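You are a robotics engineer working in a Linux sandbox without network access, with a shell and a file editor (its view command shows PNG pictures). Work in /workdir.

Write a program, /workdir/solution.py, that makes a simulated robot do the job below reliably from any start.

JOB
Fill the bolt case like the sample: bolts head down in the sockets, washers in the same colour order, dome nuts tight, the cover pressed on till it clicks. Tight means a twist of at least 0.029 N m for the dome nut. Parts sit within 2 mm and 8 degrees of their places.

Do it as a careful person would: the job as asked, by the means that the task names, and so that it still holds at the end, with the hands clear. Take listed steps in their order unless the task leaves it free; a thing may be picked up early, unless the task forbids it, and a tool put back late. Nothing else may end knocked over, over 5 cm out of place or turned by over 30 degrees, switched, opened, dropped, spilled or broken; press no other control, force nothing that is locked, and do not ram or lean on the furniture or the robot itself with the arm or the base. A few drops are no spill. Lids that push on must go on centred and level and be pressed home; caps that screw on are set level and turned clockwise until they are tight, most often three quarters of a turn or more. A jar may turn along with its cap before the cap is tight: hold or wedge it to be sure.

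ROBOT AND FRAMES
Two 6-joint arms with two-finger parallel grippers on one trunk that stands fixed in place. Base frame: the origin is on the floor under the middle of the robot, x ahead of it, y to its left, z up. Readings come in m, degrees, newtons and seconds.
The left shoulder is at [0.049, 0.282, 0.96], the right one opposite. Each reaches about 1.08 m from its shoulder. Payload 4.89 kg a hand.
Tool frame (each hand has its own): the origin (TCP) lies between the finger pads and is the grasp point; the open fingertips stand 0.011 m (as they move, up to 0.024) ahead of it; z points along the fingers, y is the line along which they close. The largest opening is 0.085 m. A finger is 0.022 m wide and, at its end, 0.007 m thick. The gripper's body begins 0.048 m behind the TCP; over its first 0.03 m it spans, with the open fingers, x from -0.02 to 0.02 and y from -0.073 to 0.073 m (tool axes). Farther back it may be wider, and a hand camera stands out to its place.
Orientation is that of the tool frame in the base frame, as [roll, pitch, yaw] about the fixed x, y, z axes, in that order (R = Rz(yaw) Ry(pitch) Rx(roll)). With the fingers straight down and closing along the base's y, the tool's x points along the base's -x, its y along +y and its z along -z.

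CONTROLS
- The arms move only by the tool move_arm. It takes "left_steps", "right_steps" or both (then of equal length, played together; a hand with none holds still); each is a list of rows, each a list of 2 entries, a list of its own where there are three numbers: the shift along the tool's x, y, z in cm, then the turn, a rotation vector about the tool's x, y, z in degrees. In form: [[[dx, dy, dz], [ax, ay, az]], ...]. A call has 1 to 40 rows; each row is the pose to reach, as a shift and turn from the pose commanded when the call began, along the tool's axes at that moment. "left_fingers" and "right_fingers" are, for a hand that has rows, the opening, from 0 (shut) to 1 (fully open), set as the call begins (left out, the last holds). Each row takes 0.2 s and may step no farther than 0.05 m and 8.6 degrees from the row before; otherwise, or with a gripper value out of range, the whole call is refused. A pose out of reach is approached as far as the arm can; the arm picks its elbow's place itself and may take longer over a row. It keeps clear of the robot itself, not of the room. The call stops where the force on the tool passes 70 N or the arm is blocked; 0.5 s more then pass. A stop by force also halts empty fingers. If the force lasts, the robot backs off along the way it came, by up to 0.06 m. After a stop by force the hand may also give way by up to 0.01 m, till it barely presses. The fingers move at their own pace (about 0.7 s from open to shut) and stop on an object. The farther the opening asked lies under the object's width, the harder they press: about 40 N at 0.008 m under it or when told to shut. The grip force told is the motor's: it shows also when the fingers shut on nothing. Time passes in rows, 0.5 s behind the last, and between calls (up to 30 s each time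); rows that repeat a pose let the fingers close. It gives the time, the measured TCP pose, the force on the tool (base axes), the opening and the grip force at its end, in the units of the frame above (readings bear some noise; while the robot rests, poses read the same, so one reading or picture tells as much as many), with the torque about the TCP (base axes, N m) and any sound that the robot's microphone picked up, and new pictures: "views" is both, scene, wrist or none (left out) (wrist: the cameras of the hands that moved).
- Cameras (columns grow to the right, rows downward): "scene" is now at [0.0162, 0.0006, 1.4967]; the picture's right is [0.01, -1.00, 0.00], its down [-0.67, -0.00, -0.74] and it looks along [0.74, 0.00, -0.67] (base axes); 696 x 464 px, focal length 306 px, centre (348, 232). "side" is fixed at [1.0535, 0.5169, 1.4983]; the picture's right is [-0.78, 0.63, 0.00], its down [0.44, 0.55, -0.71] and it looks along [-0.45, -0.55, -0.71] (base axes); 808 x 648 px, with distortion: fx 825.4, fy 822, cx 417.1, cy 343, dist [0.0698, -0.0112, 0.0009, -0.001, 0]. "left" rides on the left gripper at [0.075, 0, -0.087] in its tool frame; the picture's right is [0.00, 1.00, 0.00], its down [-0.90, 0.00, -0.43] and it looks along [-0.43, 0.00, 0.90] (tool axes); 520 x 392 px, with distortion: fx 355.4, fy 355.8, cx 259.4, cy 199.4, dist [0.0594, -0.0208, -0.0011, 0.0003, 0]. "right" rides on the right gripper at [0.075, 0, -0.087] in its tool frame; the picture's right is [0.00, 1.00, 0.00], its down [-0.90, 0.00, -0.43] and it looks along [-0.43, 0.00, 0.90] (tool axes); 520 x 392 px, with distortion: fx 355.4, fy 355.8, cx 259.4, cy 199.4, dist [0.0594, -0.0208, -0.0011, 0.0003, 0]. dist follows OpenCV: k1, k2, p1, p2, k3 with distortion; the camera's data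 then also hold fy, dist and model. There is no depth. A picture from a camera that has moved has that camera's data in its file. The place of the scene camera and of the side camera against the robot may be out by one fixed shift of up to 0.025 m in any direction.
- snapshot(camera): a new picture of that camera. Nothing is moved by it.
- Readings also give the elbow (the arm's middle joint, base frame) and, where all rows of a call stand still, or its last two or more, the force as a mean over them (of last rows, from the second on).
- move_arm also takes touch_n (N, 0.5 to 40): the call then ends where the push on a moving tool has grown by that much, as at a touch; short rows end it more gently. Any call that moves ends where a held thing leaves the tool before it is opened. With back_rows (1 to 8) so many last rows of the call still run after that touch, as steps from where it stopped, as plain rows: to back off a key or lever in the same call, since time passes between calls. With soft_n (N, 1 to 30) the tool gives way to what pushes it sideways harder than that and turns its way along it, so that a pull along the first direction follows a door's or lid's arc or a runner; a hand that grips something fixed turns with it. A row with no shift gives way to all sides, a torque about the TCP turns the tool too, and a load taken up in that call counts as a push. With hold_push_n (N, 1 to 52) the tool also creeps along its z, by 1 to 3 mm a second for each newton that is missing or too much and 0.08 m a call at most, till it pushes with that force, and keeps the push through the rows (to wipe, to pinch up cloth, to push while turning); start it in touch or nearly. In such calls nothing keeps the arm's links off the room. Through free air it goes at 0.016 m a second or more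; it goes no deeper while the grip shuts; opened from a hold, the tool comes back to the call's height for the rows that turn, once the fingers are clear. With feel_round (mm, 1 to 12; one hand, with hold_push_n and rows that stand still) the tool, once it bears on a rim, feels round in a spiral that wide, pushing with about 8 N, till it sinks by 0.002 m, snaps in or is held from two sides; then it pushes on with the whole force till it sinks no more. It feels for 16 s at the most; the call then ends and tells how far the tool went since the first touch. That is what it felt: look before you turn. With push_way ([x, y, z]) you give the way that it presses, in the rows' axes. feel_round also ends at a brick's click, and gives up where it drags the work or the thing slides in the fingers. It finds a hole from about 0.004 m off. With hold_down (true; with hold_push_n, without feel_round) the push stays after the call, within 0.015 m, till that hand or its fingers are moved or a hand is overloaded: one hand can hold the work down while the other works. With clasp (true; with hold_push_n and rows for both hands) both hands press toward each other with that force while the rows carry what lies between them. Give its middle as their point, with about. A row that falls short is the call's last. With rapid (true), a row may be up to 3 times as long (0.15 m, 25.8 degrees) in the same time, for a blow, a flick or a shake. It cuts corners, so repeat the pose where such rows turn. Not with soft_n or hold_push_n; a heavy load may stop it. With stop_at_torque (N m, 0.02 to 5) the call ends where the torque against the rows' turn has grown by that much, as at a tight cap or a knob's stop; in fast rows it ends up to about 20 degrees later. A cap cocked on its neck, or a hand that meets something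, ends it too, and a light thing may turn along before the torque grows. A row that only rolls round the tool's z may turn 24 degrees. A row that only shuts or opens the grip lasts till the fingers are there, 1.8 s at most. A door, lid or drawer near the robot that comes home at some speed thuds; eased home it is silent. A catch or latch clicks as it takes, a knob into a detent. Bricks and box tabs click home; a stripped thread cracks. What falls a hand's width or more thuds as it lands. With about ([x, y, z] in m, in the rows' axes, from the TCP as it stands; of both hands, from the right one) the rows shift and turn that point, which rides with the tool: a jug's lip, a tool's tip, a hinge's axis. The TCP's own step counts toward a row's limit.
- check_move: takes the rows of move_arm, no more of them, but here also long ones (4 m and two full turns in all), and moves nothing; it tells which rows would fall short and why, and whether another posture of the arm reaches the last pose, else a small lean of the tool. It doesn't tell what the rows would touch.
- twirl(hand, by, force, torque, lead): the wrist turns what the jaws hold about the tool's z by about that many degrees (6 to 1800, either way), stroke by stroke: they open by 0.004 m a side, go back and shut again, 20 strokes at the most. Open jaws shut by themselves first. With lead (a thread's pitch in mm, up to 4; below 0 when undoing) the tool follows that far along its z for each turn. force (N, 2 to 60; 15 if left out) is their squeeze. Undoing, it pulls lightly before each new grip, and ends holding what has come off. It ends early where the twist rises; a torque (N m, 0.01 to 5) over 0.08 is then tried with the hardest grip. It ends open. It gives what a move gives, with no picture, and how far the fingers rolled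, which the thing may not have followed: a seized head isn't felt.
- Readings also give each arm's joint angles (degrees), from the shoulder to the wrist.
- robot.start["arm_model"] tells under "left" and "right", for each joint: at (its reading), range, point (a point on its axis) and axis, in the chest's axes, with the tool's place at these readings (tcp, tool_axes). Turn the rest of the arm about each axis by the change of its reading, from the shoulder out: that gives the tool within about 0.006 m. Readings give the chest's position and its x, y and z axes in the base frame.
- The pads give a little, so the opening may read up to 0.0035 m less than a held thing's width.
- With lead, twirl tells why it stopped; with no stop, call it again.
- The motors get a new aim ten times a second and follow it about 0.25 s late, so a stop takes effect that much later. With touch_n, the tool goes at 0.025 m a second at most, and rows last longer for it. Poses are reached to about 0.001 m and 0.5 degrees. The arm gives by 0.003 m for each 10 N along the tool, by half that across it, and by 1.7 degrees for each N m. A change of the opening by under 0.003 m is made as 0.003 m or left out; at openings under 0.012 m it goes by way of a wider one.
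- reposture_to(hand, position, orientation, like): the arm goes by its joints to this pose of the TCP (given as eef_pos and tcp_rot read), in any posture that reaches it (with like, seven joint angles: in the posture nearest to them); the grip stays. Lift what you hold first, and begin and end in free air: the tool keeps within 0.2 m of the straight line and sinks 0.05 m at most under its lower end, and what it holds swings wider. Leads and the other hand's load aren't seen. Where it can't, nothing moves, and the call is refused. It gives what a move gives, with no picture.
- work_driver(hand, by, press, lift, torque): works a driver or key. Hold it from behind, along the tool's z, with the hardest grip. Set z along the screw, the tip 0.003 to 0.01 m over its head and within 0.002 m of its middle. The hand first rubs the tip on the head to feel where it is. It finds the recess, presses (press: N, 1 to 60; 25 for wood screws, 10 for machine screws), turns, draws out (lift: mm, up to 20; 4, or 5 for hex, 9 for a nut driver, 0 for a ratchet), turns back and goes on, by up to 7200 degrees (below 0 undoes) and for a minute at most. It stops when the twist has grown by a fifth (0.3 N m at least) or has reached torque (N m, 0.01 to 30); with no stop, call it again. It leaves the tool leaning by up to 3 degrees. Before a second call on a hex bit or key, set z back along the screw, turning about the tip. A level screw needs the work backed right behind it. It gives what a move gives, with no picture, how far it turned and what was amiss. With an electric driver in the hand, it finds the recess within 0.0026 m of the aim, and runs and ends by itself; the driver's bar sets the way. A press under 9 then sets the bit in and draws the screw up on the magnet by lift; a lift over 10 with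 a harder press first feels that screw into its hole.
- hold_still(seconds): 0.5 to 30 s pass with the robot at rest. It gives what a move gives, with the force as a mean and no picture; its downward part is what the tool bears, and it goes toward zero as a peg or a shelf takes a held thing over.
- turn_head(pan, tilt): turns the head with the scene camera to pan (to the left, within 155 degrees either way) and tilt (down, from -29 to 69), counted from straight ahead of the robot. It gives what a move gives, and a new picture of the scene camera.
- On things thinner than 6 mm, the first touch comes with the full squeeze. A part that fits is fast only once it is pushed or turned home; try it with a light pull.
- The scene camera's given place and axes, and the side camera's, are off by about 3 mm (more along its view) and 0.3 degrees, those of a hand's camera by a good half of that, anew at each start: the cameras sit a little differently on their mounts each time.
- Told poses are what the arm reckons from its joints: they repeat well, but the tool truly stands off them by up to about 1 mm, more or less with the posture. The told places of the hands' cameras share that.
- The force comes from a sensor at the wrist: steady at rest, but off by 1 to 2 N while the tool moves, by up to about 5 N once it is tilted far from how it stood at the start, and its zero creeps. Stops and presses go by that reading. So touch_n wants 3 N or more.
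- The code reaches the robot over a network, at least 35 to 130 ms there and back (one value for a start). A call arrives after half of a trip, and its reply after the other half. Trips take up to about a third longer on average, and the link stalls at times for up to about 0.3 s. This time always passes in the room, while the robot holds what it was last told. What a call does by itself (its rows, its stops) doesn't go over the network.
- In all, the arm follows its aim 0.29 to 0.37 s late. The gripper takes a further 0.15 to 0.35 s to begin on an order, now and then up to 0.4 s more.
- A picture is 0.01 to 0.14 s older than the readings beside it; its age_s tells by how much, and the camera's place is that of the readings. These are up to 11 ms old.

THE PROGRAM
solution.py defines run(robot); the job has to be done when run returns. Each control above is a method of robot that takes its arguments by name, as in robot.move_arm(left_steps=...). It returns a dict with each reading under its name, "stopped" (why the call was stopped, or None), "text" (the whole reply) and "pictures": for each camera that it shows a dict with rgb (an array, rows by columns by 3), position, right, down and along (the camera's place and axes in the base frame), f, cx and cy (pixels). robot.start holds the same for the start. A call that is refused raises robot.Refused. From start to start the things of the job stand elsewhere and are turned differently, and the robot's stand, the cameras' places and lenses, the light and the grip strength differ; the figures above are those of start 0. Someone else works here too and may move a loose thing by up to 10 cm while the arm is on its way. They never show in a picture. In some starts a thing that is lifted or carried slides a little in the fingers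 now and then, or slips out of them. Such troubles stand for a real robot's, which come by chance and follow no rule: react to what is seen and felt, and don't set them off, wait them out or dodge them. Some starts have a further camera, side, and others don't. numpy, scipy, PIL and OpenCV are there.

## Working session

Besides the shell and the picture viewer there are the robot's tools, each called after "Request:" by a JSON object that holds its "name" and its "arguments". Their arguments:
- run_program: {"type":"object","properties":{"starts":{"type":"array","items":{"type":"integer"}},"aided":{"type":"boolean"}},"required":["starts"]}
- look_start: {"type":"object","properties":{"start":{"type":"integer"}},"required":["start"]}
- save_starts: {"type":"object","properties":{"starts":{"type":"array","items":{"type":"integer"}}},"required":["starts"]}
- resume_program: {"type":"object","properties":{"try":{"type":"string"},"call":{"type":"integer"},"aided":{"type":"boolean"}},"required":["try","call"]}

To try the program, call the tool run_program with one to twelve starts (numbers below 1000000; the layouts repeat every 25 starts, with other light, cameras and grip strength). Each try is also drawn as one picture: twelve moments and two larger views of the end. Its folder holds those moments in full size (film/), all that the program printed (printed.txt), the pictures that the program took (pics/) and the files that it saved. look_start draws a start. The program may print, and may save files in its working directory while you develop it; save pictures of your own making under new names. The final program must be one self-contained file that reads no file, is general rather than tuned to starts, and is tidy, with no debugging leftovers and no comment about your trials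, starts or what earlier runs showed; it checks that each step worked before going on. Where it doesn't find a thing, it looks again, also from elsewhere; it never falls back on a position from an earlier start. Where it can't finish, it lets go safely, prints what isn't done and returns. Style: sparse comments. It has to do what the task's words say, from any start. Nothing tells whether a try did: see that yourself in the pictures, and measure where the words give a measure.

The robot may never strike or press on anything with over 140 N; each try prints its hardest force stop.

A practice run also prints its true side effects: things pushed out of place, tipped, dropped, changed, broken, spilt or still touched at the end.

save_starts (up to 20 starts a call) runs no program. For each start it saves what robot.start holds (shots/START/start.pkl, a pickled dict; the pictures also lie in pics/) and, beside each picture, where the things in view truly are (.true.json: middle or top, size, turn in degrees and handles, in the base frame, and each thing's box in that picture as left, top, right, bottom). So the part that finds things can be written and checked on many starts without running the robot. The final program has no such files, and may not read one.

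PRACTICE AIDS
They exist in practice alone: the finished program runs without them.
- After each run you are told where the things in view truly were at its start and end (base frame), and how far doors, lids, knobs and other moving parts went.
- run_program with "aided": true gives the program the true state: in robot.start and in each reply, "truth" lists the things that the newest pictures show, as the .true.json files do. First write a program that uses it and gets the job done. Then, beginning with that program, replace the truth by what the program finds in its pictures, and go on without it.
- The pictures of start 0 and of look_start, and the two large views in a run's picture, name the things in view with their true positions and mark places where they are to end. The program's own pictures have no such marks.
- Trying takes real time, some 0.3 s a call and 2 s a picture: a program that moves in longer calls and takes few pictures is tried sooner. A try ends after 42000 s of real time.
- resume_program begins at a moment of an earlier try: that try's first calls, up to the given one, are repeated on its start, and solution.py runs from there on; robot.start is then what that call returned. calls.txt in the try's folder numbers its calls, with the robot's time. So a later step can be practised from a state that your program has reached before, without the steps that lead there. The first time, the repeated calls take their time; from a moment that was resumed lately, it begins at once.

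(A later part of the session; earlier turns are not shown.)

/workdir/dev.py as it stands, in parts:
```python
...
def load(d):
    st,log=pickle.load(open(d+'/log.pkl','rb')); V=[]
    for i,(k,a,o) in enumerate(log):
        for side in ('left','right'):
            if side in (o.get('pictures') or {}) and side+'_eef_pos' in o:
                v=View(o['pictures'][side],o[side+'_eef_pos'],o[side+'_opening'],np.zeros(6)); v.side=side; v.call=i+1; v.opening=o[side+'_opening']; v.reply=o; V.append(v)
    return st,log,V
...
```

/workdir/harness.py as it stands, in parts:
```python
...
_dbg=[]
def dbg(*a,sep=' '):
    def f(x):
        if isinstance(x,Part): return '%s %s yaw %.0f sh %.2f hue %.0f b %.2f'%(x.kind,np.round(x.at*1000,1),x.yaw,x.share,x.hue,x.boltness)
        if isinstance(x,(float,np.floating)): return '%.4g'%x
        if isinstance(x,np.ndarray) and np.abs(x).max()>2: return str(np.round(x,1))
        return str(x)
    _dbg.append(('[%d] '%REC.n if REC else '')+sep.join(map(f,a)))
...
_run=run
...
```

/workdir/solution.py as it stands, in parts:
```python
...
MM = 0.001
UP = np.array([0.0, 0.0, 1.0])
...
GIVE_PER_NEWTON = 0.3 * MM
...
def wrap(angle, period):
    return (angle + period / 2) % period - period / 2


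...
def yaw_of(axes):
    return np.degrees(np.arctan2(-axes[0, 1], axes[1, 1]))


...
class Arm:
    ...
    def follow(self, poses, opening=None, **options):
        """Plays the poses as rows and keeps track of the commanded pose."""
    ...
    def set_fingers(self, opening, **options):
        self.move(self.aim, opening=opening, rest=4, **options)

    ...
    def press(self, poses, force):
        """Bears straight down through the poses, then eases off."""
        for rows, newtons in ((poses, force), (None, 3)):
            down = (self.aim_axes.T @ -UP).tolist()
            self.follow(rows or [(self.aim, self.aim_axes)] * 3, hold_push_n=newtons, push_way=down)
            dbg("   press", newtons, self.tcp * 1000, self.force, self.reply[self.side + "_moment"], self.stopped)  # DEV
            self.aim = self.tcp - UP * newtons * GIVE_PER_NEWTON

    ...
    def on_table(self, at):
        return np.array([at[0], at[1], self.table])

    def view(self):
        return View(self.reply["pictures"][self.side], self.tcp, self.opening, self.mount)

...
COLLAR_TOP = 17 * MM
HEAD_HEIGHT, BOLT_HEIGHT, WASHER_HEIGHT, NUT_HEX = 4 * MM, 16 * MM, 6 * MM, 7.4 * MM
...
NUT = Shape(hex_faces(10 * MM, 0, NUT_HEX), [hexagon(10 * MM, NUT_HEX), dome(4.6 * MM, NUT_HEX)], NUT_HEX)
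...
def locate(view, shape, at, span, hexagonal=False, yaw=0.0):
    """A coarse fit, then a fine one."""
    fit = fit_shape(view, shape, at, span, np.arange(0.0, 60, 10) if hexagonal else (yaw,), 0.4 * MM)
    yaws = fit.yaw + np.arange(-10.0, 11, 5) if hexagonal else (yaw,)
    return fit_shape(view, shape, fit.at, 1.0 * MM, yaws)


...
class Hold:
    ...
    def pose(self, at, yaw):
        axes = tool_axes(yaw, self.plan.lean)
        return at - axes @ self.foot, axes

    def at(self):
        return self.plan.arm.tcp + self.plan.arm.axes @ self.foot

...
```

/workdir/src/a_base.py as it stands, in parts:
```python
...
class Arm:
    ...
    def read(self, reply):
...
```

```bash
cd /workdir && grep -v blob runs/018_start11/debug.txt | awk '!/stroke/ || ($3>1760)' | grep -v ' press ' | grep -v match | sed 's/washer([^)]*)//g' | cut -c1-170; grep ' press ' runs/018_start0/debug.txt | head -12
```

```text
[0] == look over the table 0 0
[5] tray [0.8988 0.045  0.8003] -0.1505 [0.9938 0.0447 0.8003] [ 160.7 -109.9  -14.1 -133.9]
[7]       cover cover [811.3  45.3 800.3] yaw -0 sh 0.72 hue 0 b 0.00
[18] right table 0.8 mount [-1.0289 -0.2179 -0.5982 -0.3512 -0.3306  0.3768] 0.07622
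[20]       cover cover [811.8 112.5 800.3] yaw 0 sh 0.34 hue 0 b 0.00
[31] left table 0.8001 mount [ 0.2767 -0.3044  1.4842 -1.4391  0.4161 -0.0753] 0.09276
[32] tray
[0.9003 0.0441 0.8003]
-0.2382
cover [811.3  45.3 800.3] yaw -0 sh 0.72 hue 0 b 0.00
nut [ 781.7 -172.1  800.3] yaw 15 sh 0.72 hue 0 b -0.33
nut [ 899.3 -130.   800.3] yaw 17 sh 0.69 hue 0 b -0.72
nut [ 966.8 -111.4  800.3] yaw 19 sh 0.79 hue 0 b -0.47
nut [1110.8  -44.8  800.3] yaw 11 sh 0.49 hue 0 b -0.37
washer [778.4 232.2 800.3] yaw 0 sh 0.66 hue -1 b 0.00
washer [803.1 159.3 800.3] yaw 0 sh 0.72 hue -96 b 0.00
bolt [817.9 201.1 800.3] yaw 29 sh 0.81 hue 0 b 0.59
washer [837.  247.  800.3] yaw 0 sh 0.59 hue 152 b 0.00
nut [861.5 211.1 800.3] yaw 54 sh 0.75 hue 0 b -0.19
bolt [874.9 275.5 800.3] yaw 52 sh 0.73 hue 0 b 0.72
bolt [888.9 308.1 800.3] yaw 35 sh 0.69 hue 0 b 0.75
washer [900.  196.6 800.3] yaw 0 sh 0.81 hue -137 b 0.00
bolt [939.4 196.3 800.3] yaw 18 sh 0.84 hue 0 b 0.44
[32] == bolt 1 74.3 126.6
[32] pick bolt [874.9 275.5 800.3] yaw 52 sh 0.73 hue 0 b 0.72 left 12.37 10 -7.801 -30.24
[33]   look bolt [874.2 275.5 800.1] yaw 50 sh 0.68 hue 0 b 0.27
[36]   grip 5.6 37.6
[37]   in hand 0 5.6 [899.8 -13.1 857.4] bolt(899,-12,865 y-30 t0)
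[37]   target [0.7162 0.1955 0.    ] 0.6271
[42]   touch True [-0.4 -0.  -4. ] [-0.3 -0.2  0.7] bolt(900,-12,821 y-30 t1)
[47]   bolt tip 12.08 bolt(900,-12,821 y-30 t0)
[47] == bolt 2 74.3 159
[47] pick bolt [817.9 201.1 800.3] yaw 29 sh 0.81 hue 0 b 0.59 left 10.78 10 -15.65 -15.24
[48]   look bolt [817.8 201.3 800.1] yaw 30 sh 0.74 hue 0 b 0.30
[51]   grip 5.2 37.8
[52]   in hand 0 5.2 [900.8  25.9 856.8] bolt(900,27,864 y30 t0)
[52]   target [0.0771 0.4868 0.    ] 0.6027
[55]   touch True [ 0.5  0.1 -3.6] [ 0.1 -0.1  0.6] bolt(900,26,821 y30 t0)
[60]   bolt tip 11.95 bolt(900,26,821 y30 t0)
[60] == bolt 3 74.3 188.3
[60] pick bolt [888.3 308.2 800.1] yaw 35 sh 0.64 hue 0 b 1.02 left 5.911 5 -9.841 -15.24
[61]   look bolt [888.  308.1 800.1] yaw 37 sh 0.71 hue 0 b 0.28
[64]   grip 5.2 37.3
[65]   in hand 0 5.2 [899.7  62.7 857.8] bolt(899,64,866 y-91 t0)
[65]   target [0.0017 0.4624 0.    ] 0.6329
[68]   touch True [ 0.2 -0.1 -4.2] [ 0.1 -0.2  0.4] bolt(900,64,821 y-91 t0)
[73]   bolt tip 12.19 bolt(900,64,821 y-91 t0)
[73] == bolt 4 74.3 217.7
[73] pick bolt [939.4 196.3 800.3] yaw 18 sh 0.84 hue 0 b 0.44 left 6.464 5 -12.3 -0.2382
[74]   look bolt [939.5 196.8 800.1] yaw 11 sh 0.72 hue 0 b 0.37
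[77]   grip 5.6 37.6
[78]   in hand 0 5.6 [900.1 100.6 856.9] bolt(900,101,865 y-90 t0)
[78]   target [-0.0557  0.4804  0.    ] 0.6473
[89]   touch True [ 0.1  0.5 -4.2] [ 0.3 -0.2  0. ] bolt(900,102,821 y-90 t0)
[94]   bolt tip 12.17 bolt(900,102,821 y-90 t0)
[94] == washer 1 74.3 253.9
[94] pick washer [837.  247.1 800.1] yaw 0 sh 0.54 hue 153 b 0.00 left 15.45 10 0 -15
[95]   look washer [836.3 247.3 800.1] yaw 0 sh 0.56 hue 153 b 0.00
[98]   grip 19.6 39.5
[99]   in hand 0 19.6 [900.7 -12.4 855.8] bolt(900,-12,821 y-30 t0) 
[99]   target [0.2737 0.8492 0.    ] 0.5686
[110]   touch True [ 0.0594 -0.1811 -0.3011] [-0.2 -0.5  0.8] bolt(900,-12,821 y-30 t0) 
[112]   washer [0.0649 0.1504 0.    ] 0.4801 150.8 bolt(900,-12,821 y-30 t0) 
[112] == washer 2 74.3 286.2
[112] pick washer [803.1 159.8 800.1] yaw 0 sh 0.54 hue -95 b 0.00 left 20.4 10 -75 -15
[113]   look washer [803.4 159.6 800.1] yaw 0 sh 0.49 hue -94 b 0.00
[116]   grip 19.2 39.8
[117]   in hand 0 19.2 [900.8  24.8 857.7]  bolt(900,26,821 y30 t0)
[117]   target [0.4933 0.5267 0.    ] 0.5612
[120]   touch True [-0.0305  0.0499 -0.2975] [-0.7 -0.7  0. ]  bolt(900,26,821 y30 t0)
[122]   washer [-0.1787  0.3644  0.    ] 0.4509 -98.77  bolt(900,26,821 y30 t0)
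[122] == washer 3 74.3 310.7
[122] pick washer [778.4 232.5 800.1] yaw 0 sh 0.63 hue -1 b 0.00 left 10.26 5 0 -15
[123]   look washer [778.3 232.5 800.1] yaw 0 sh 0.55 hue -1 b 0.00
[126]   grip 20 39.4
[127]   in hand 0 20 [900.5  62.8 856.6] bolt(900,64,821 y-91 t0) 
[127]   target [0.3065 0.7116 0.    ] 0.5788
[134]   touch True [-0.4343  0.1838  0.1991] [ 0.2 -0.5  0.3] bolt(900,64,821 y-91 t0) 
[136]   washer [-0.4552  0.4056  0.    ] 0.6147 -1.123 bolt(900,64,821 y-91 t0) 
[136] == washer 4 74.3 339
[136] pick washer [900.4 196.9 800.1] yaw 0 sh 0.75 hue -138 b 0.00 left 5.467 0 -15 -15
[137]   look washer [900.  197.  800.1] yaw 0 sh 0.64 hue -137 b 0.00
[140]   grip 20 40.1
[141]   in hand 0 20 [900.4 101.8 856.6]  bolt(900,102,821 y-90 t0)
[141]   target [-0.035  0.848  0.   ] 0.5482
[144]   touch True [-0.176  -0.1947 -0.4022] [0.3 0.2 0.5]  bolt(900,102,821 y-90 t0)
[146]   washer [-0.023   0.0463  0.    ] 0.5782 -136.6  bolt(900,102,821 y-90 t0)
[146] == nut 1 74.3 362.3
[146] pick nut [ 781.7 -172.1  800.3] yaw 15 sh 0.72 hue 0 b -0.33 left 40.72 20 -15.24 30
[147]   look nut [ 783.3 -172.7  800.1] yaw 11 sh 0.49 hue 0 b -0.27
[150]   grip 10 39.8
[151]   in hand 0 10 [899.9 -12.3 857. ] bolt(900,-12,821 y-30 t0)  nut(900,-12,863 y60 t1)
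[151]   target [0.2859 1.2926 0.    ] 0.4617
[154]   touch True [ 0.3 -0.7 11.2] [-0.1 -0.4  0.2] bolt(900,-12,821 y-30 t1)  nut(900,-12,834 y60 t1)
[250]    stroke 1780 op 10.0 lag -0 [-0.9 -0.2 -1.2] 0 bolt(900,-12,822 y-37 t1)  nut(900,-12,830 y81 t1) -> bolt(900,-11,821 y-34 t2)  nut(900,-11,830 y79 t2)
[254]    stroke 1800 op 10.0 lag -0 [-0.9 -0.3 -0.7] 0 bolt(900,-11,821 y-40 t3)  nut(900,-11,830 y59 t3) -> bolt(900,-12,821 y-39 t2)  nut(901,-11,830 y59 t2)
[258]    stroke 1820 op 10.0 lag -0 [-1.9 -0.8 -0.3] 0 bolt(900,-12,821 y-49 t2)  nut(900,-12,830 y39 t2) -> bolt(900,-12,821 y-47 t1)  nut(900,-12,830 y40 t1)
[262]    stroke 1840 op 10.0 lag -0 [-0.7 -2.7 -0.7] 0 bolt(900,-12,821 y-60 t1)  nut(900,-12,830 y20 t1) -> bolt(900,-12,821 y-60 t1)  nut(900,-12,830 y20 t1)
[266]    stroke 1860 op 10.0 lag -0 [-1.  -0.5 -0.6] 0 bolt(900,-11,822 y-80 t1)  nut(900,-11,830 y0 t1) -> bolt(901,-11,821 y-83 t4)  nut(901,-11,830 y-3 t4)
[270]    stroke 1880 op 10.0 lag -0 [-1.2 -0.5 -0.6] 0 bolt(900,-12,821 y-102 t4)  nut(901,-12,830 y-22 t4) -> bolt(900,-12,821 y-101 t0)  nut(900,-12,830 y-21 t0)
[274]    stroke 1900 op 10.0 lag -0 [-0.5 -2.9 -0.6] 0 bolt(900,-12,821 y-121 t0)  nut(900,-12,830 y-41 t0) -> bolt(900,-12,821 y-122 t1)  nut(900,-11,829 y-41 t1)
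[278]    stroke 1920 op 10.0 lag -0 [-1.5 -1.  -0.7] 0 bolt(901,-11,822 y-141 t1)  nut(901,-11,830 y-61 t1) -> bolt(901,-11,821 y-141 t3)  nut(901,-11,830 y-61 t3)
[282]    stroke 1940 op 10.0 lag -0 [-1.5 -0.9 -0.4] 0 bolt(900,-12,821 y-162 t3)  nut(900,-11,830 y-81 t3) -> bolt(901,-12,821 y-161 t1)  nut(901,-12,830 y-81 t1)
[286]    stroke 1960 op 10.0 lag -0 [-1.  -2.7 -0.6] 0 bolt(900,-12,821 y179 t0)  nut(900,-12,830 y-101 t0) -> bolt(900,-12,821 y179 t1)  nut(900,-11,830 y-101 t1)
[290]    stroke 1980 op 10.0 lag -0 [-1.7 -1.9 -0.2] 0 bolt(900,-11,821 y159 t1)  nut(900,-11,830 y-121 t1) -> bolt(900,-11,821 y159 t2)  nut(900,-11,830 y-120 t2)
[294]    stroke 2000 op 10.0 lag -0 [-1.4 -0.3 -1.1] 0 bolt(900,-11,821 y139 t2)  nut(900,-11,830 y-141 t2) -> bolt(901,-12,821 y138 t1)  nut(901,-12,830 y-141 t1)
[298]    stroke 2020 op 10.0 lag -0 [-1.1 -2.5 -1.2] 0 bolt(900,-13,821 y119 t0)  nut(900,-13,830 y-161 t0) -> bolt(900,-12,821 y118 t1)  nut(900,-11,830 y-161 t1)
[302]    stroke 2040 op 10.0 lag -0 [-0.8 -0.3 -0.9] 0 bolt(901,-12,821 y98 t1)  nut(901,-12,830 y179 t1) -> bolt(901,-12,821 y97 t2)  nut(901,-11,830 y177 t2)
[306]    stroke 2060 op 10.0 lag -0 [-2.  -1.2 -0.9] 0 bolt(900,-12,821 y77 t2)  nut(900,-11,830 y157 t2) -> bolt(901,-12,821 y78 t2)  nut(901,-11,830 y159 t2)
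[310]    stroke 2080 op 10.0 lag -0 [-0.8 -0.5 -1. ] 0 bolt(900,-12,821 y59 t2)  nut(900,-12,830 y139 t2) -> bolt(900,-12,821 y59 t1)  nut(900,-12,830 y139 t1)
[314]    stroke 2100 op 10.0 lag -0 [-1.1 -0.6 -0.3] 0 bolt(900,-12,821 y40 t1)  nut(900,-12,830 y119 t1) -> bolt(900,-12,821 y38 t2)  nut(900,-11,830 y118 t2)
[318]    stroke 2120 op 10.0 lag -0 [-0.8 -0.1 -0.3] 0 bolt(900,-11,821 y19 t2)  nut(900,-11,830 y98 t2) -> bolt(900,-12,821 y21 t1)  nut(900,-12,830 y101 t1)
[322]    stroke 2140 op 10.0 lag -0 [-1.  -2.7 -0.9] 0 bolt(900,-12,821 y1 t1)  nut(900,-12,830 y81 t1) -> bolt(900,-12,821 y2 t0)  nut(900,-12,830 y81 t0)
[326]    stroke 2160 op 10.0 lag -0 [-1.9 -1.5 -0.3] 0 bolt(900,-12,821 y-18 t1)  nut(900,-11,830 y61 t1) -> bolt(900,-11,821 y-20 t2)  nut(900,-11,830 y59 t2)
[330]    stroke 2180 op 10.0 lag -0 [-1.4 -1.6 -0.6] 0 bolt(900,-12,821 y-40 t2)  nut(900,-11,830 y39 t2) -> bolt(901,-12,821 y-41 t1)  nut(901,-12,829 y39 t1)
[334]    stroke 2200 op 10.0 lag -0 [-0.3 -2.9 -1. ] 0 bolt(900,-12,821 y-60 t1)  nut(900,-12,830 y19 t1) -> bolt(900,-12,821 y-60 t1)  nut(900,-12,829 y19 t1)
[338]    stroke 2220 op 10.0 lag -0 [-2.1 -1.8 -1. ] 0 bolt(900,-12,822 y-81 t1)  nut(901,-12,830 y-1 t1) -> bolt(900,-11,821 y-80 t2)  nut(900,-11,829 y0 t2)
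[342]    stroke 2240 op 10.0 lag -0 [-1.4 -0.5 -0.5] 0 bolt(900,-11,822 y-100 t2)  nut(900,-11,830 y-21 t2) -> bolt(901,-12,821 y-99 t1)  nut(901,-12,830 y-20 t1)
[346]    stroke 2260 op 10.0 lag -0 [-0.8 -2.9 -0.9] 0 bolt(900,-12,821 y-119 t1)  nut(900,-12,830 y-40 t1) -> bolt(900,-12,821 y-119 t1)  nut(900,-12,830 y-40 t1)
[350]    stroke 2280 op 10.0 lag -0 [-1.1 -0.6 -0.8] 0 bolt(900,-12,821 y-139 t1)  nut(900,-12,830 y-60 t1) -> bolt(901,-11,821 y-140 t3)  nut(901,-11,830 y-61 t3)
[354]    stroke 2300 op 10.0 lag -0 [-1.  -0.9 -0.7] 0 bolt(901,-12,821 y-160 t2)  nut(901,-12,830 y-81 t2) -> bolt(901,-12,821 y-159 t3)  nut(901,-12,830 y-80 t3)
[358]    stroke 2320 op 10.0 lag -0 [-0.7 -2.3 -0.8] 0 bolt(900,-13,821 y-178 t2)  nut(900,-13,830 y-100 t2) -> bolt(900,-12,821 y-177 t1)  nut(901,-12,830 y-99 t1)
[362]    stroke 2340 op 10.0 lag -0 [-0.8 -0.1 -0.9] 0 bolt(900,-12,821 y163 t1)  nut(900,-12,830 y-119 t1) -> bolt(900,-11,821 y160 t3)  nut(901,-11,830 y-121 t3)
[366]    stroke 2360 op 10.0 lag -0 [-0.2 -0.3 -0.3] 0 bolt(900,-12,821 y140 t3)  nut(900,-11,830 y-141 t3) -> bolt(900,-12,821 y140 t2)  nut(900,-12,830 y-142 t2)
[370]    stroke 2380 op 11.6 lag 20 [-0.9 -0.9 -0.4] 0 bolt(900,-12,821 y124 t2)  nut(900,-12,830 y-161 t2) -> bolt(900,-11,821 y147 t3)  nut(900,-11,830 y-138 t3)
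[375]    stroke 2400 op 11.2 lag 16 [-3.3 -2.3  0.9] 1 bolt(900,-12,821 y132 t0)  nut(900,-12,829 y-158 t0) -> bolt(901,-11,821 y149 t1)  nut(900,-11,829 y-140 t1)
[380]    stroke 2420 op 11.6 lag 20 [-3.4 -2.6  2. ] 2 bolt(901,-12,821 y132 t0)  nut(901,-12,829 y-159 t0) -> bolt(901,-11,821 y150 t0)  nut(901,-11,829 y-141 t0)
[385]    stroke 2440 op 11.2 lag 16 [-3.4 -2.8  2. ] 3 bolt(901,-12,821 y132 t0)  nut(901,-12,829 y-161 t0) -> bolt(901,-11,821 y149 t0)  nut(901,-11,829 y-143 t0)
[390]   nut top 18.79 bolt(901,-12,821 y150 t0)  nut(901,-12,829 y-143 t0)
[390] == nut 2 74.3 851.1
[390] pick nut [861.4 211.4 800.1] yaw 53 sh 0.58 hue 0 b -0.29 left 35.77 15 23 30
[391]   look nut [856.4 205.8 800.1] yaw 19 sh 0.10 hue 0 b -0.01
[392] MISHAP the nut was not where it had been
[392] relay to [ 0.7705 -0.0658  0.8003]
[392] pick nut [ 899.3 -130.   800.3] yaw 17 sh 0.69 hue 0 b -0.72 right 2.14 0 -12.92 15
[394]   look nut [ 900.3 -130.1  800. ] yaw 28 sh 0.63 hue 0 b -0.34
[397]   grip 10.4 40.1
[402] pick nut [769.8 -66.  800. ] yaw 45 sh 0.63 hue 0 b -0.34 left 36.78 15 15.14 30
[404]   look nut [770.5 -66.1 800.1] yaw 51 sh 0.58 hue 0 b -0.28
[407]   grip 10 39.7
[408]   in hand 0 10 [900.3  25.5 857. ]  bolt(900,26,821 y30 t0) nut(899,26,863 y59 t0)
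[408]   target [0.3347 0.8362 0.    ] 0.4364
[417]   touch True [-0.1 -0.1 11.1] [-0.4 -0.2 -0.3]  bolt(900,26,821 y30 t0) nut(900,26,834 y59 t0)
[513]    stroke 1780 op 10.0 lag -0 [-0.2  0.2 -0.7] 0  bolt(900,26,821 y23 t0) nut(900,26,830 y79 t0) ->  bolt(900,26,821 y26 t2) nut(900,27,830 y80 t2)
[517]    stroke 1800 op 10.0 lag -0 [-0.9 -0.6 -1.1] 0  bolt(900,26,821 y20 t2) nut(900,27,830 y60 t2) ->  bolt(900,26,821 y21 t0) nut(900,26,830 y59 t0)
[521]    stroke 1820 op 11.2 lag 16 [-1.  -0.5 -0.8] 0  bolt(900,26,821 y12 t0) nut(900,26,829 y39 t0) ->  bolt(901,26,821 y27 t0) nut(901,26,829 y54 t0)
[526]    stroke 1840 op 10.0 lag -0 [-0.5 -0.1  3.3] 0  bolt(901,26,821 y22 t0) nut(901,26,829 y33 t0) ->  bolt(900,26,821 y25 t1) nut(900,27,829 y36 t1)
[531]    stroke 1860 op 11.6 lag 20 [-0.7 -0.1 -0.7] 1  bolt(901,26,821 y8 t0) nut(901,26,829 y17 t0) ->  bolt(901,26,821 y30 t2) nut(901,26,830 y39 t2)
[536]    stroke 1880 op 11.6 lag 20 [-3.2  0.2  3.1] 2  bolt(901,26,821 y11 t0) nut(901,26,829 y19 t0) ->  bolt(901,26,821 y38 t1) nut(901,26,829 y46 t1)
[541]    stroke 1900 op 11.6 lag 20 [-1.3 -0.5  1.6] 3  bolt(901,26,821 y19 t0) nut(901,26,829 y28 t0) ->  bolt(901,26,821 y28 t2) nut(901,27,830 y37 t2)
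[546]   nut top 18.77  bolt(900,26,821 y28 t0) nut(900,26,829 y37 t0)
[546] == nut 3 892 1203
[546] relay to [ 0.7705 -0.0658  0.8003]
[546] pick nut [ 966.8 -111.4  800.3] yaw 19 sh 0.79 hue 0 b -0.47 right 17.33 15 -10.9 15
[548]   look nut [ 967.3 -111.8  800. ] yaw 33 sh 0.62 hue 0 b -0.38
[551]   grip 10 40.3
[556] pick nut [770.4 -65.8 800. ] yaw 45 sh 0.62 hue 0 b -0.38 left 26.27 5 14.76 30
[558]   look nut [771.1 -65.9 800.1] yaw 49 sh 0.56 hue 0 b -0.27
[561]   grip 10 39.5
[562]   in hand 0 10 [900.   63.6 856.4] bolt(900,64,821 y-91 t0)  nut(900,64,862 y-120 t0)
[562]   target [0.0591 0.8713 0.    ] 0.6501
[565]   touch True [ 0.2 -0.1 11.3] [-0.1 -0.4 -0.1] bolt(900,64,821 y-91 t0)  nut(900,64,834 y-120 t0)
[661]    stroke 1780 op 10.0 lag -0 [ 0.  -1.3 -0.4] 0 bolt(900,64,822 y-97 t2)  nut(900,65,830 y-99 t1) -> bolt(900,65,821 y-94 t3)  nut(900,65,830 y-100 t3)
[665]    stroke 1800 op 10.0 lag -0 [-0.1 -0.2 -0.6] 0 bolt(900,65,821 y-100 t2)  nut(900,65,830 y-119 t2) -> bolt(900,65,821 y-99 t2)  nut(900,65,830 y-120 t2)
[669]    stroke 1820 op 11.2 lag 16 [ 0.   0.2 -0.4] 0 bolt(900,64,821 y-108 t2)  nut(900,65,830 y-140 t2) -> bolt(900,64,821 y-95 t0)  nut(900,64,830 y-126 t0)
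[674]    stroke 1840 op 10.0 lag -0 [ 0.  -0.1  1.9] 0 bolt(900,64,821 y-99 t0)  nut(900,64,829 y-147 t0) -> bolt(900,64,821 y-95 t1)  nut(900,64,829 y-143 t1)
[679]    stroke 1860 op 11.6 lag 20 [-0.2 -0.1  0.6] 1 bolt(901,64,821 y-113 t0)  nut(901,64,829 y-163 t0) -> bolt(900,63,821 y-85 t0)  nut(900,63,829 y-135 t0)
[684]    stroke 1880 op 11.6 lag 20 [-0.2 -2.   0.4] 2 bolt(901,64,821 y-104 t0)  nut(901,64,829 y-154 t0) -> bolt(901,65,821 y-90 t0)  nut(901,65,829 y-140 t0)
[689]    stroke 1900 op 11.2 lag 16 [-0.1 -1.3  0.1] 3 bolt(901,64,821 y-109 t0)  nut(901,64,829 y-160 t0) -> bolt(901,65,821 y-92 t0)  nut(901,65,829 y-142 t0)
[694]   nut top 18.48 bolt(901,64,821 y-91 t0)  nut(901,64,829 y-142 t0)
[694] == nut 4 1236 1540
[695] real time 2377
[258]    press 18 [801.  -62.  848.2] [-0.8 -1.9 15.9] [-0.1, 0.13, 0.0] None
[259]    press 3 [800.9 -62.1 848.2] [ 0.9 -0.4  3.7] [-0.04, -0.01, -0.01] None
[263]    press 18 [800.4 -61.4 848.1] [ 0.3 -2.9 18.1] [0.03, 0.17, 0.03] None
[264]    press 3 [800.2 -61.4 848.1] [ 2.2 -1.1  3.8] [0.07, 0.11, 0.0] None
[268]    press 18 [800.4 -61.6 848. ] [-2.  -2.5 17.7] [-0.04, 0.07, 0.06] None
[269]    press 3 [800.4 -61.4 848. ] [ 0.1 -2.7  3.4] [-0.03, -0.09, -0.02] None
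[394]    press 18 [800.8 -24.  848. ] [-0.2 -3.6 17.5] [0.11, 0.16, -0.06] None
[395]    press 3 [800.3 -23.9 848.1] [ 1.4 -1.5  3.6] [0.18, 0.04, -0.01] None
[399]    press 18 [800.4 -23.4 848.1] [-0.1 -1.9 16.4] [0.01, 0.02, -0.02] None
[400]    press 3 [799.9 -23.5 848.1] [-0.4 -1.   3.1] [0.1, 0.04, 0.01] None
[404]    press 18 [801.1 -23.9 848.1] [-0.6 -4.5 17.4] [0.04, 0.15, 0.08] None
[405]    press 3 [800.9 -23.9 848.1] [ 2.  -1.   3.3] [0.12, 0.03, 0.0] None
```

```bash
cd /workdir && cp -r src src_018 && cat > mkresume.py <<'E'
"""mkresume.py rundir call [srcdir]: replays the log to get the job's state at that call -> state.py"""
import sys,glob,pickle,base64,zlib
d,N=sys.argv[1],int(sys.argv[2]); sd=sys.argv[3] if len(sys.argv)>3 else 'src'
src=''.join(l for f in sorted(glob.glob(sd+'/*.py')) for l in open(f) if not l.rstrip().endswith('# FINAL'))
exec(compile(src+open('harness.py').read(),'src','exec'))
st,log=pickle.load(open(d+'/log.pkl','rb'))
class Stop(BaseException): pass
class Fake:
    Refused=KeyError
    def __init__(s): s.start=st; s.n=0
    def __getattr__(s,k):
        def g(**a):
            if s.n>=N: raise Stop
            s.n+=1; return log[s.n-1][2]
        return g
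jobs=[]; J=Job
class Job(J):
    def __init__(s,r): super().__init__(r); jobs.append(s)
try: _run(Fake())
except Stop: pass
open('state.py','w').write('STATE=%r\n'%base64.b64encode(zlib.compress(freeze(jobs[0]))).decode())
print('\n'.join(_dbg[-3:]))
E
cat >> harness.py <<'E'
def freeze(job):
    """the job's state as plain data"""
    import copy
    def plain(x):
        if isinstance(x,Arm): return ('arm',x.side)
        if isinstance(x,(Part,Plan,Hold)): return (type(x).__name__,{k:plain(v) for k,v in vars(x).items()})
        if isinstance(x,(list,set)): return type(x)(plain(v) for v in x)
        return x
    return _pk.dumps(({k:plain(v) for k,v in vars(job).items()},
        [{k:(v if k!='reply' else {a:b for a,b in v.items() if a!='pictures'}) for k,v in vars(a).items() if k!='robot'} for a in job.arms]))
def thaw(robot,text):
    import base64,zlib
    d,arms=_pk.loads(zlib.decompress(base64.b64decode(text)))
    A={}
    for a in arms:
        A[a['side']]=arm=object.__new__(Arm); vars(arm).update(a); arm.robot=robot
    def real(x):
        if isinstance(x,tuple) and len(x)==2 and isinstance(x[0],str):
            if x[0]=='arm': return A[x[1]]
            o=object.__new__(globals()[x[0]]); vars(o).update({k:real(v) for k,v in x[1].items()}); return o
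        if isinstance(x,(list,set)): return type(x)(real(v) for v in x)
        return x
    job=object.__new__(Job); vars(job).update({k:real(v) for k,v in d.items()})
    return job
E
time python mkresume.py runs/018_start0 233 src_018; ls -la state.py; sed -n 228,236p runs/018_start0/calls.txt | cut -c1-150
```

```text
   stroke 1680 op 9.9 lag -0 [ 0.6 -0.6  0.1] 0 bolt(800,-62,821 y-157 t1) washer(800,-62,820 y130 t1) nut(800,-62,830 y-179 t1) -> bolt(800,-62,821 y-155 t1) washer(800,-62,820 y132 t1) nut(800,-62,830 y-179 t1)
   stroke 1700 op 9.9 lag -0 [ 0.3 -0.9  0.5] 0 bolt(800,-62,821 y-157 t1) washer(800,-62,820 y130 t1) nut(800,-62,830 y161 t1) -> bolt(800,-62,821 y-154 t0) washer(800,-62,820 y132 t0) nut(800,-62,830 y161 t0)
   stroke 1720 op 9.9 lag -0 [0.3 0.3 0.4] 0 bolt(800,-62,821 y-157 t0) washer(800,-62,820 y130 t0) nut(800,-62,830 y141 t0) -> bolt(800,-62,821 y-154 t1) washer(800,-62,820 y132 t1) nut(800,-62,830 y141 t1)
-rw-r--r-- 1 agent agent 7301 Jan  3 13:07 state.py
228 608.3 s move_arm
229 610.7 s move_arm
230 612.1 s move_arm
231 614.3 s move_arm
232 616.7 s move_arm
233 618.9 s move_arm
234 620.4 s move_arm
235 622.6 s move_arm
236 623.6 s move_arm
real	0m30.650s
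user	0m54.104s
sys	0m0.716s
```

```bash
cd /workdir && cat > mk.sh <<'E'
# dev build; "mk.sh final" builds the tidy file; "mk.sh exp FILE" adds an experiment that starts from state.py
if [ "$1" = final ]; then cat src/*.py | grep -v '# DEV$' | sed 's/  # FINAL$//' > solution.py
elif [ "$1" = exp ]; then (cat src/*.py | grep -v '# FINAL$'; cat state.py $2 harness.py) > solution.py
else (cat src/*.py | grep -v '# FINAL$'; cat harness.py) > solution.py; fi
python -m pyflakes solution.py 2>/dev/null; python -m py_compile solution.py
E
cat > exp2.py <<'E'
def rel(arm):
    T={t['name'].split()[-1]:t for t in arm.reply['truth'] if np.linalg.norm(np.array(t['centre'])[:2]-arm.tcp[:2])<0.01}
    b,n=T['bolt'],T['nut']
    return 'phi %5.1f rel %5.1f nut %6.1f z %.4f t%.0f'%(wrap(30-b['yaw'],60),(n['yaw']-b['yaw'])%360,n['yaw'],n['centre'][2],n['tilt'])
def run(robot):
    job=thaw(robot,STATE); hold=job.hold; arm=hold.plan.arm
    collar=arm.on_table(arm.tcp+arm.axes@hold.foot)+UP*COLLAR_TOP
    yaw=yaw_of(arm.aim_axes); height=hold.at()[2]-collar[2]
    dbg('begin',yaw,height*1000,rel(arm))
    def arc(a,b,step=8):
        n=int(np.ceil(abs(a-b)/step)); return [hold.pose(collar+UP*WASHER_HEIGHT,y) for y in np.linspace(a,b,n+1)[1:]]
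    def here(n): return [(arm.aim,arm.aim_axes)]*n
    for k in range(22):
        back=yaw+60*((70-yaw)//60)
        arm.follow(here(4 if k==0 else 1)+arc(yaw,back,24),opening=20*MM,rapid=True); yaw=back
        arm.set_fingers(0)
        dbg(' grip',arm.opening*1000,rel(arm))
        by=(120,123)[k>0] if k<3 else 63
        if k<3:
            arm.press(here(2)+arc(yaw,yaw-by),18)
        elif k<19:
            arm.follow(arc(yaw,yaw-by))
        else:
            by=123
            rows=[[[0,0,0],[0,0,0]]]*3+[[[0,0,0],[0,0,a]] for a in np.linspace(0,by,7)[1:]]
            arm.read(robot.move_arm(right_steps=rows,hold_push_n=18)); dbg('   fast',arm.force,arm.stopped)
            arm.aim,arm.aim_axes=arm.tcp-UP*18*GIVE_PER_NEWTON,arm.axes
            arm.press(here(1),3)
        yaw-=by
        a=rel(arm)
        arm.set_fingers(24*MM,views='wrist')
        fit=locate(arm.view(),NUT,collar+UP*WASHER_HEIGHT,2*MM,True)
        dbg(k,a,'->',rel(arm),'seen spring %.1f share %.2f'%(wrap(fit.yaw-yaw-30,60),fit.share))
E
sh mk.sh exp exp2.py
```

```text
(no output)
```

Request:
{"name": "resume_program", "arguments": {"try": "018_start0", "call": 233, "aided": true}}

```text
start 0: the program ran to its end; ended at 840 s after 97 calls; force stops 0; side effects: none; picture: runs/019_start0/film.png
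truly, at the start (base frame, m): short plate bolt middle [0.772, 0.265, 0.808], turned 87.0 degrees; blue trim washer middle [0.706, 0.177, 0.803], turned 92.0 degrees; short plate bolt middle [0.742, -0.201, 0.808], turned 65.0 degrees; red trim washer middle [0.768, 0.203, 0.803], turned 68.0 degrees; short plate bolt middle [0.817, 0.252, 0.808], turned -137.0 degrees; purple trim washer middle [0.736, 0.255, 0.803], turned -92.0 degrees; short plate bolt middle [0.705, 0.217, 0.808], turned 70.0 degrees; green trim washer middle [0.811, 0.146, 0.803], turned 136.0 degrees; dome nut middle [0.778, -0.147, 0.806], turned -98.0 degrees; dome nut middle [0.867, -0.206, 0.806], turned 45.0 degrees; dome nut middle [0.912, -0.23, 0.806], turned 61.0 degrees; dome nut middle [0.782, -0.201, 0.806], turned 43.0 degrees; clear case cover middle [0.716, 0.051, 0.817], turned -86.0 degrees; bolt case tray middle [0.8, -0.005, 0.81], turned -90.0 degrees; finished sample middle [0.895, -0.005, 0.834], turned -90.0 degrees
truly, at the end (base frame, m): short plate bolt middle [0.8, 0.014, 0.821], turned 90.0 degrees; blue trim washer middle [0.8, 0.052, 0.82], turned 77.0 degrees; short plate bolt middle [0.8, -0.024, 0.821], turned 90.0 degrees; red trim washer middle [0.8, 0.014, 0.82], turned 67.0 degrees; short plate bolt middle [0.8, -0.062, 0.821], turned 87.0 degrees; purple trim washer middle [0.801, -0.024, 0.82], turned -107.0 degrees; short plate bolt middle [0.8, 0.052, 0.821], turned 29.0 degrees; green trim washer middle [0.8, -0.062, 0.82], turned -16.0 degrees; dome nut middle [0.778, -0.147, 0.806], turned -98.0 degrees; dome nut middle [0.867, -0.206, 0.806], turned 45.0 degrees; dome nut middle [0.912, -0.23, 0.806], turned 61.0 degrees; dome nut middle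 [0.8, -0.062, 0.829], turned -100.0 degrees; clear case cover middle [0.716, 0.051, 0.817], turned -86.0 degrees; bolt case tray middle [0.8, -0.005, 0.81], turned -90.0 degrees; finished sample middle [0.895, -0.005, 0.834], turned -90.0 degrees; packing slip middle [0.985, -0.045, 0.8], turned -87.0 degrees
truly, parts that move: parcel scale tare button slides from 0 (shut) to 2 (open) mm: -0 at the start, -0 to -0 on the way, -0 at the end
```

```bash
cd /workdir; cat runs/019_start0/debug.txt | cut -c1-200
```

```text
[0] begin -10.16 6.745 phi   4.0 rel 295.0 nut  141.0 z 0.8300 t1
[2]  grip 9.9 phi   4.0 rel 295.0 nut  141.0 z 0.8300 t1
[3]    press 18 [800.3 -61.6 847.9] [-3.9 -2.5 18.4] [0.0, 0.32, 0.05] None
[4]    press 3 [800.4 -61.6 847.9] [-0.5 -0.7  4.1] [0.01, 0.2, -0.01] None
[5] 0 phi -13.0 rel 218.0 nut   21.0 z 0.8290 t0 -> phi  -4.0 rel 219.0 nut   13.0 z 0.8290 t0 seen spring -9.2 share 0.43
[7]  grip 9.9 phi  -8.0 rel 221.0 nut   19.0 z 0.8300 t1
[8]    press 18 [800.3 -61.3 847.9] [-5.4 -2.6 20.5] [-0.04, 0.06, 0.08] None
[9]    press 3 [800.2 -61.4 847.9] [ 0.5 -0.4  3.5] [0.0, -0.11, 0.0] None
[10] 1 phi  27.0 rel 195.0 nut -102.0 z 0.8290 t0 -> phi   3.0 rel 196.0 nut  -77.0 z 0.8290 t0 seen spring 25.7 share 0.42
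[12]  grip 11.5 phi   2.0 rel 195.0 nut  -77.0 z 0.8290 t0
[13]    press 18 [800.5 -63.5 848.1] [-4.4 -7.6 18.2] [-0.01, 0.19, 0.09] None
[14]    press 3 [800.8 -63.4 848.1] [-1.6 -5.7  4.4] [-0.05, 0.07, 0.01] None
[15] 2 phi -29.0 rel 195.0 nut -166.0 z 0.8290 t0 -> phi -29.0 rel 195.0 nut -166.0 z 0.8290 t0 seen spring -1.5 share 0.42
[17]  grip 9.9 phi -29.0 rel 195.0 nut -166.0 z 0.8300 t1
[19] 3 phi -25.0 rel 195.0 nut  130.0 z 0.8300 t1 -> phi  -5.0 rel 195.0 nut  110.0 z 0.8290 t0 seen spring -20.5 share 0.40
[21]  grip 11.5 phi  -5.0 rel 195.0 nut  110.0 z 0.8290 t2
[23] 4 phi -25.0 rel 195.0 nut   70.0 z 0.8300 t1 -> phi  -4.0 rel 195.0 nut   49.0 z 0.8290 t0 seen spring -18.3 share 0.39
[25]  grip 11.2 phi  -4.0 rel 195.0 nut   49.0 z 0.8300 t2
[27] 5 phi -22.0 rel 196.0 nut    8.0 z 0.8300 t0 -> phi  -4.0 rel 196.0 nut  -10.0 z 0.8290 t0 seen spring -15.0 share 0.36
[29]  grip 9.9 phi -20.0 rel 196.0 nut    6.0 z 0.8290 t0
[31] 6 phi -17.0 rel 196.0 nut  -57.0 z 0.8290 t0 -> phi  -4.0 rel 195.0 nut  -71.0 z 0.8290 t0 seen spring -13.4 share 0.39
[33]  grip 9.9 phi -17.0 rel 196.0 nut  -57.0 z 0.8290 t0
[35] 7 phi -14.0 rel 196.0 nut -120.0 z 0.8290 t0 -> phi  -3.0 rel 195.0 nut -132.0 z 0.8290 t0 seen spring -12.0 share 0.41
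[37]  grip 9.9 phi -14.0 rel 195.0 nut -121.0 z 0.8290 t0
[39] 8 phi -11.0 rel 195.0 nut  176.0 z 0.8290 t0 -> phi  -4.0 rel 195.0 nut  169.0 z 0.8290 t0 seen spring -10.7 share 0.43
[41]  grip 9.9 phi -10.0 rel 195.0 nut  175.0 z 0.8290 t0
[43] 9 phi  -7.0 rel 195.0 nut  112.0 z 0.8290 t0 -> phi  -5.0 rel 195.0 nut  110.0 z 0.8290 t0 seen spring -7.0 share 0.38
[45]  grip 9.9 phi  -6.0 rel 196.0 nut  112.0 z 0.8300 t2
[47] 10 phi  -4.0 rel 195.0 nut   49.0 z 0.8300 t2 -> phi  -4.0 rel 195.0 nut   49.0 z 0.8290 t0 seen spring 2.0 share 0.42
[49]  grip 9.9 phi  -4.0 rel 195.0 nut   49.0 z 0.8290 t1
[51] 11 phi  -1.0 rel 196.0 nut  -13.0 z 0.8290 t1 -> phi  -1.0 rel 196.0 nut  -13.0 z 0.8290 t0 seen spring -0.6 share 0.40
[53]  grip 9.9 phi  -1.0 rel 196.0 nut  -13.0 z 0.8300 t2
[55] 12 phi   2.0 rel 196.0 nut  -76.0 z 0.8300 t2 -> phi   2.0 rel 196.0 nut  -76.0 z 0.8290 t0 seen spring -0.6 share 0.42
[57]  grip 9.9 phi   2.0 rel 195.0 nut  -77.0 z 0.8300 t1
[59] 13 phi   5.0 rel 196.0 nut -139.0 z 0.8300 t1 -> phi   5.0 rel 196.0 nut -139.0 z 0.8290 t0 seen spring -0.8 share 0.41
[61]  grip 9.9 phi   4.0 rel 195.0 nut -139.0 z 0.8300 t3
[63] 14 phi   7.0 rel 196.0 nut  159.0 z 0.8300 t2 -> phi   4.0 rel 195.0 nut  161.0 z 0.8290 t0 seen spring 5.3 share 0.44
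[65]  grip 9.9 phi   6.0 rel 195.0 nut  159.0 z 0.8290 t1
[67] 15 phi   9.0 rel 195.0 nut   96.0 z 0.8300 t1 -> phi   5.0 rel 196.0 nut  101.0 z 0.8290 t0 seen spring 8.0 share 0.42
[69]  grip 9.9 phi  10.0 rel 195.0 nut   95.0 z 0.8290 t0
[71] 16 phi  13.0 rel 195.0 nut   32.0 z 0.8290 t0 -> phi   4.0 rel 195.0 nut   41.0 z 0.8290 t0 seen spring 10.9 share 0.41
[73]  grip 9.9 phi  14.0 rel 195.0 nut   31.0 z 0.8290 t0
[75] 17 phi  17.0 rel 196.0 nut  -31.0 z 0.8290 t0 -> phi   4.0 rel 195.0 nut  -19.0 z 0.8290 t0 seen spring 12.7 share 0.39
[77]  grip 9.9 phi  16.0 rel 195.0 nut  -31.0 z 0.8300 t0
[79] 18 phi  19.0 rel 195.0 nut  -94.0 z 0.8300 t0 -> phi   4.0 rel 195.0 nut  -79.0 z 0.8290 t0 seen spring 16.2 share 0.38
[81]  grip 9.9 phi  20.0 rel 195.0 nut  -95.0 z 0.8290 t0
[82]    fast [-3.7 -4.2 18.5] None
[83]    press 3 [800.7 -61.8 848.5] [ 0.4 -3.2  7.6] [-0.01, 0.09, -0.01] None
[84]    press 3 [800.5 -61.8 848.6] [ 1.7 -2.5  2.2] [-0.05, 0.09, -0.01] None
[85] 19 phi  -1.0 rel 174.0 nut  145.0 z 0.8290 t0 -> phi  -1.0 rel 174.0 nut  145.0 z 0.8290 t0 seen spring 2.1 share 0.39
[87]  grip 9.9 phi   1.0 rel 174.0 nut  143.0 z 0.8300 t2
[88]    fast [-1.8 -3.6 18.2] None
[89]    press 3 [800.8 -61.8 848.4] [ 0.9 -1.1  9. ] [0.03, 0.1, -0.02] None
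[90]    press 3 [800.6 -61.7 848.4] [ 1.3 -2.2  4.1] [-0.02, 0.07, -0.01] None
[91] 20 phi   2.0 rel 174.0 nut   22.0 z 0.8290 t0 -> phi   2.0 rel 174.0 nut   22.0 z 0.8290 t0 seen spring 5.6 share 0.38
[93]  grip 9.9 phi   3.0 rel 174.0 nut   21.0 z 0.8290 t1
[94]    fast [-1.  -5.2 17.2] None
[95]    press 3 [800.2 -61.4 848. ] [-1.1 -2.8  8.5] [0.06, 0.04, 0.03] None
[96]    press 3 [800.2 -61.5 848. ] [ 0.3 -2.1  3.2] [0.07, 0.03, 0.0] None
[97] 21 phi   3.0 rel 172.0 nut -101.0 z 0.8290 t0 -> phi   3.0 rel 173.0 nut -100.0 z 0.8290 t0 seen spring 4.8 share 0.39
[97] real time 439
```

```bash
cd /workdir && python mkresume.py runs/018_start11 202 src_018 | cut -c1-200 && cat > exp2.py <<'E'
def rel(arm):
    T={t['name'].split()[-1]:t for t in arm.reply['truth'] if np.linalg.norm(np.array(t['centre'])[:2]-arm.tcp[:2])<0.019}
    b,n=T['bolt'],T['nut']
    return 'phi %5.1f rel %5.1f nut %6.1f at %s t%.0f'%(wrap(30-b['yaw'],60),(n['yaw']-b['yaw'])%360,n['yaw'],np.array(n['centre'])*1000,n['tilt'])
def run(robot):
    job=thaw(robot,STATE); hold=job.hold; arm=hold.plan.arm
    collar=arm.on_table(arm.tcp+arm.axes@hold.foot)+UP*COLLAR_TOP
    yaw=yaw_of(arm.aim_axes); height=hold.at()[2]-collar[2]
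    dbg('begin',yaw,height*1000,rel(arm),collar*1000)
    def arc(a,b,step=8,dz=0):
        n=int(np.ceil(abs(a-b)/step)); return [hold.pose(collar+UP*(height+dz),y) for y in np.linspace(a,b,n+1)[1:]]
    def here(n): return [(arm.aim,arm.aim_axes)]*n
    for k,(step,push) in enumerate([(12,0),(16,0),(24.5,0),(24.5,0),(24.5,0),(24.5,0),(24.5,4),(24.5,4)]):
        arm.follow(here(3)+arc(yaw,yaw-120,step,-push*MM) if not push else [hold.pose(collar+UP*(height-push*MM),yaw)]*3+arc(yaw,yaw-120,step,-push*MM),opening=0,rapid=True); yaw-=120
        a=rel(arm); dbg('   ',(hold.at()-collar)*1000,arm.force,arm.opening*1000)
        height=max(height-MM/3,WASHER_HEIGHT)
        if push: arm.follow([hold.pose(collar+UP*height,yaw)]*2)
        arm.set_fingers(20*MM,views='wrist')
        fit=locate(arm.view(),NUT,collar+UP*WASHER_HEIGHT,2*MM,True)
        dbg(k,step,push,a,'->',rel(arm),'seen spring %.1f share %.2f'%(wrap(fit.yaw-yaw-30,60),fit.share))
        arm.follow(arc(yaw,yaw+120,step),rapid=True); yaw+=120
        dbg('   back',rel(arm),(hold.at()-collar)*1000)
E
sh mk.sh exp exp2.py
```

```text
   stroke 1200 op 10.0 lag -0 [-0.5  0.  -0.9] 0 bolt(900,-11,821 y-31 t3) washer(900,-11,820 y52 t3) nut(900,-11,831 y-60 t3) -> bolt(899,-12,821 y-30 t2) washer(900,-11,820 y52 t2) nut(899,-11,831 y
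   stroke 1320 op 10.0 lag -0 [-0.3  0.3 -0.8] 0 bolt(900,-11,822 y-31 t2) washer(900,-11,821 y52 t2) nut(900,-11,832 y-180 t2) -> bolt(899,-11,821 y-31 t3) washer(899,-11,820 y52 t3) nut(899,-11,831 
   stroke 1440 op 10.0 lag -0 [-0.4  0.2 -1.1] 0 bolt(900,-11,822 y-31 t4) washer(900,-11,821 y54 t4) nut(900,-11,832 y60 t3) -> bolt(900,-11,821 y-30 t1) washer(900,-11,820 y54 t2) nut(899,-11,830 y6
```

Request:
{"name": "resume_program", "arguments": {"try": "018_start11", "call": 202, "aided": true}}

```text
start 11: the program ran to its end; ended at 582 s after 26 calls; force stops 0; side effects: none; picture: runs/020_start11/film.png
truly, at the start (base frame, m): short plate bolt middle [0.887, 0.308, 0.808], turned -84.0 degrees; blue trim washer middle [0.9, 0.197, 0.803], turned -72.0 degrees; short plate bolt middle [0.939, 0.197, 0.808], turned -108.0 degrees; red trim washer middle [0.777, 0.232, 0.803], turned -128.0 degrees; short plate bolt middle [0.873, 0.276, 0.808], turned -9.0 degrees; purple trim washer middle [0.803, 0.16, 0.803], turned 71.0 degrees; short plate bolt middle [0.817, 0.202, 0.808], turned 31.0 degrees; green trim washer middle [0.836, 0.247, 0.803], turned 61.0 degrees; dome nut middle [0.783, -0.172, 0.806], turned 14.0 degrees; dome nut middle [0.967, -0.112, 0.806], turned -152.0 degrees; dome nut middle [0.861, 0.211, 0.806], turned 173.0 degrees; dome nut middle [0.9, -0.13, 0.806], turned 24.0 degrees; clear case cover middle [0.811, 0.045, 0.817], turned -90.0 degrees
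truly, at the end (base frame, m): short plate bolt middle [0.9, 0.064, 0.821], turned -91.0 degrees; blue trim washer middle [0.9, 0.103, 0.82], turned -72.0 degrees; short plate bolt middle [0.9, 0.102, 0.821], turned -90.0 degrees; red trim washer middle [0.9, 0.065, 0.82], turned -143.0 degrees; short plate bolt middle [0.9, -0.012, 0.821], turned 93.0 degrees; purple trim washer middle [0.901, 0.027, 0.82], turned 130.0 degrees; short plate bolt middle [0.9, 0.026, 0.821], turned 30.0 degrees; green trim washer middle [0.899, -0.012, 0.82], turned -178.0 degrees; dome nut middle [0.9, -0.012, 0.829], turned 163.0 degrees; dome nut middle [0.967, -0.112, 0.806], turned -152.0 degrees; dome nut middle [0.861, 0.211, 0.806], turned 173.0 degrees; dome nut middle [0.9, -0.13, 0.806], turned 24.0 degrees; clear case cover middle [0.811, 0.045, 0.817], turned -90.0 degrees; bolt case tray middle [0.9, 0.045, 0.81], turned -90.0 degrees; finished sample middle [0.995, 0.045, 0.834], turned -90.0 degrees; packing slip middle [1.085, 0.005, 0.8], turned -87.0 degrees
truly, parts that move: parcel scale tare button slides from 0 (shut) to 2 (open) mm: -0 at the start, -0 to -0 on the way, -0 at the end
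```

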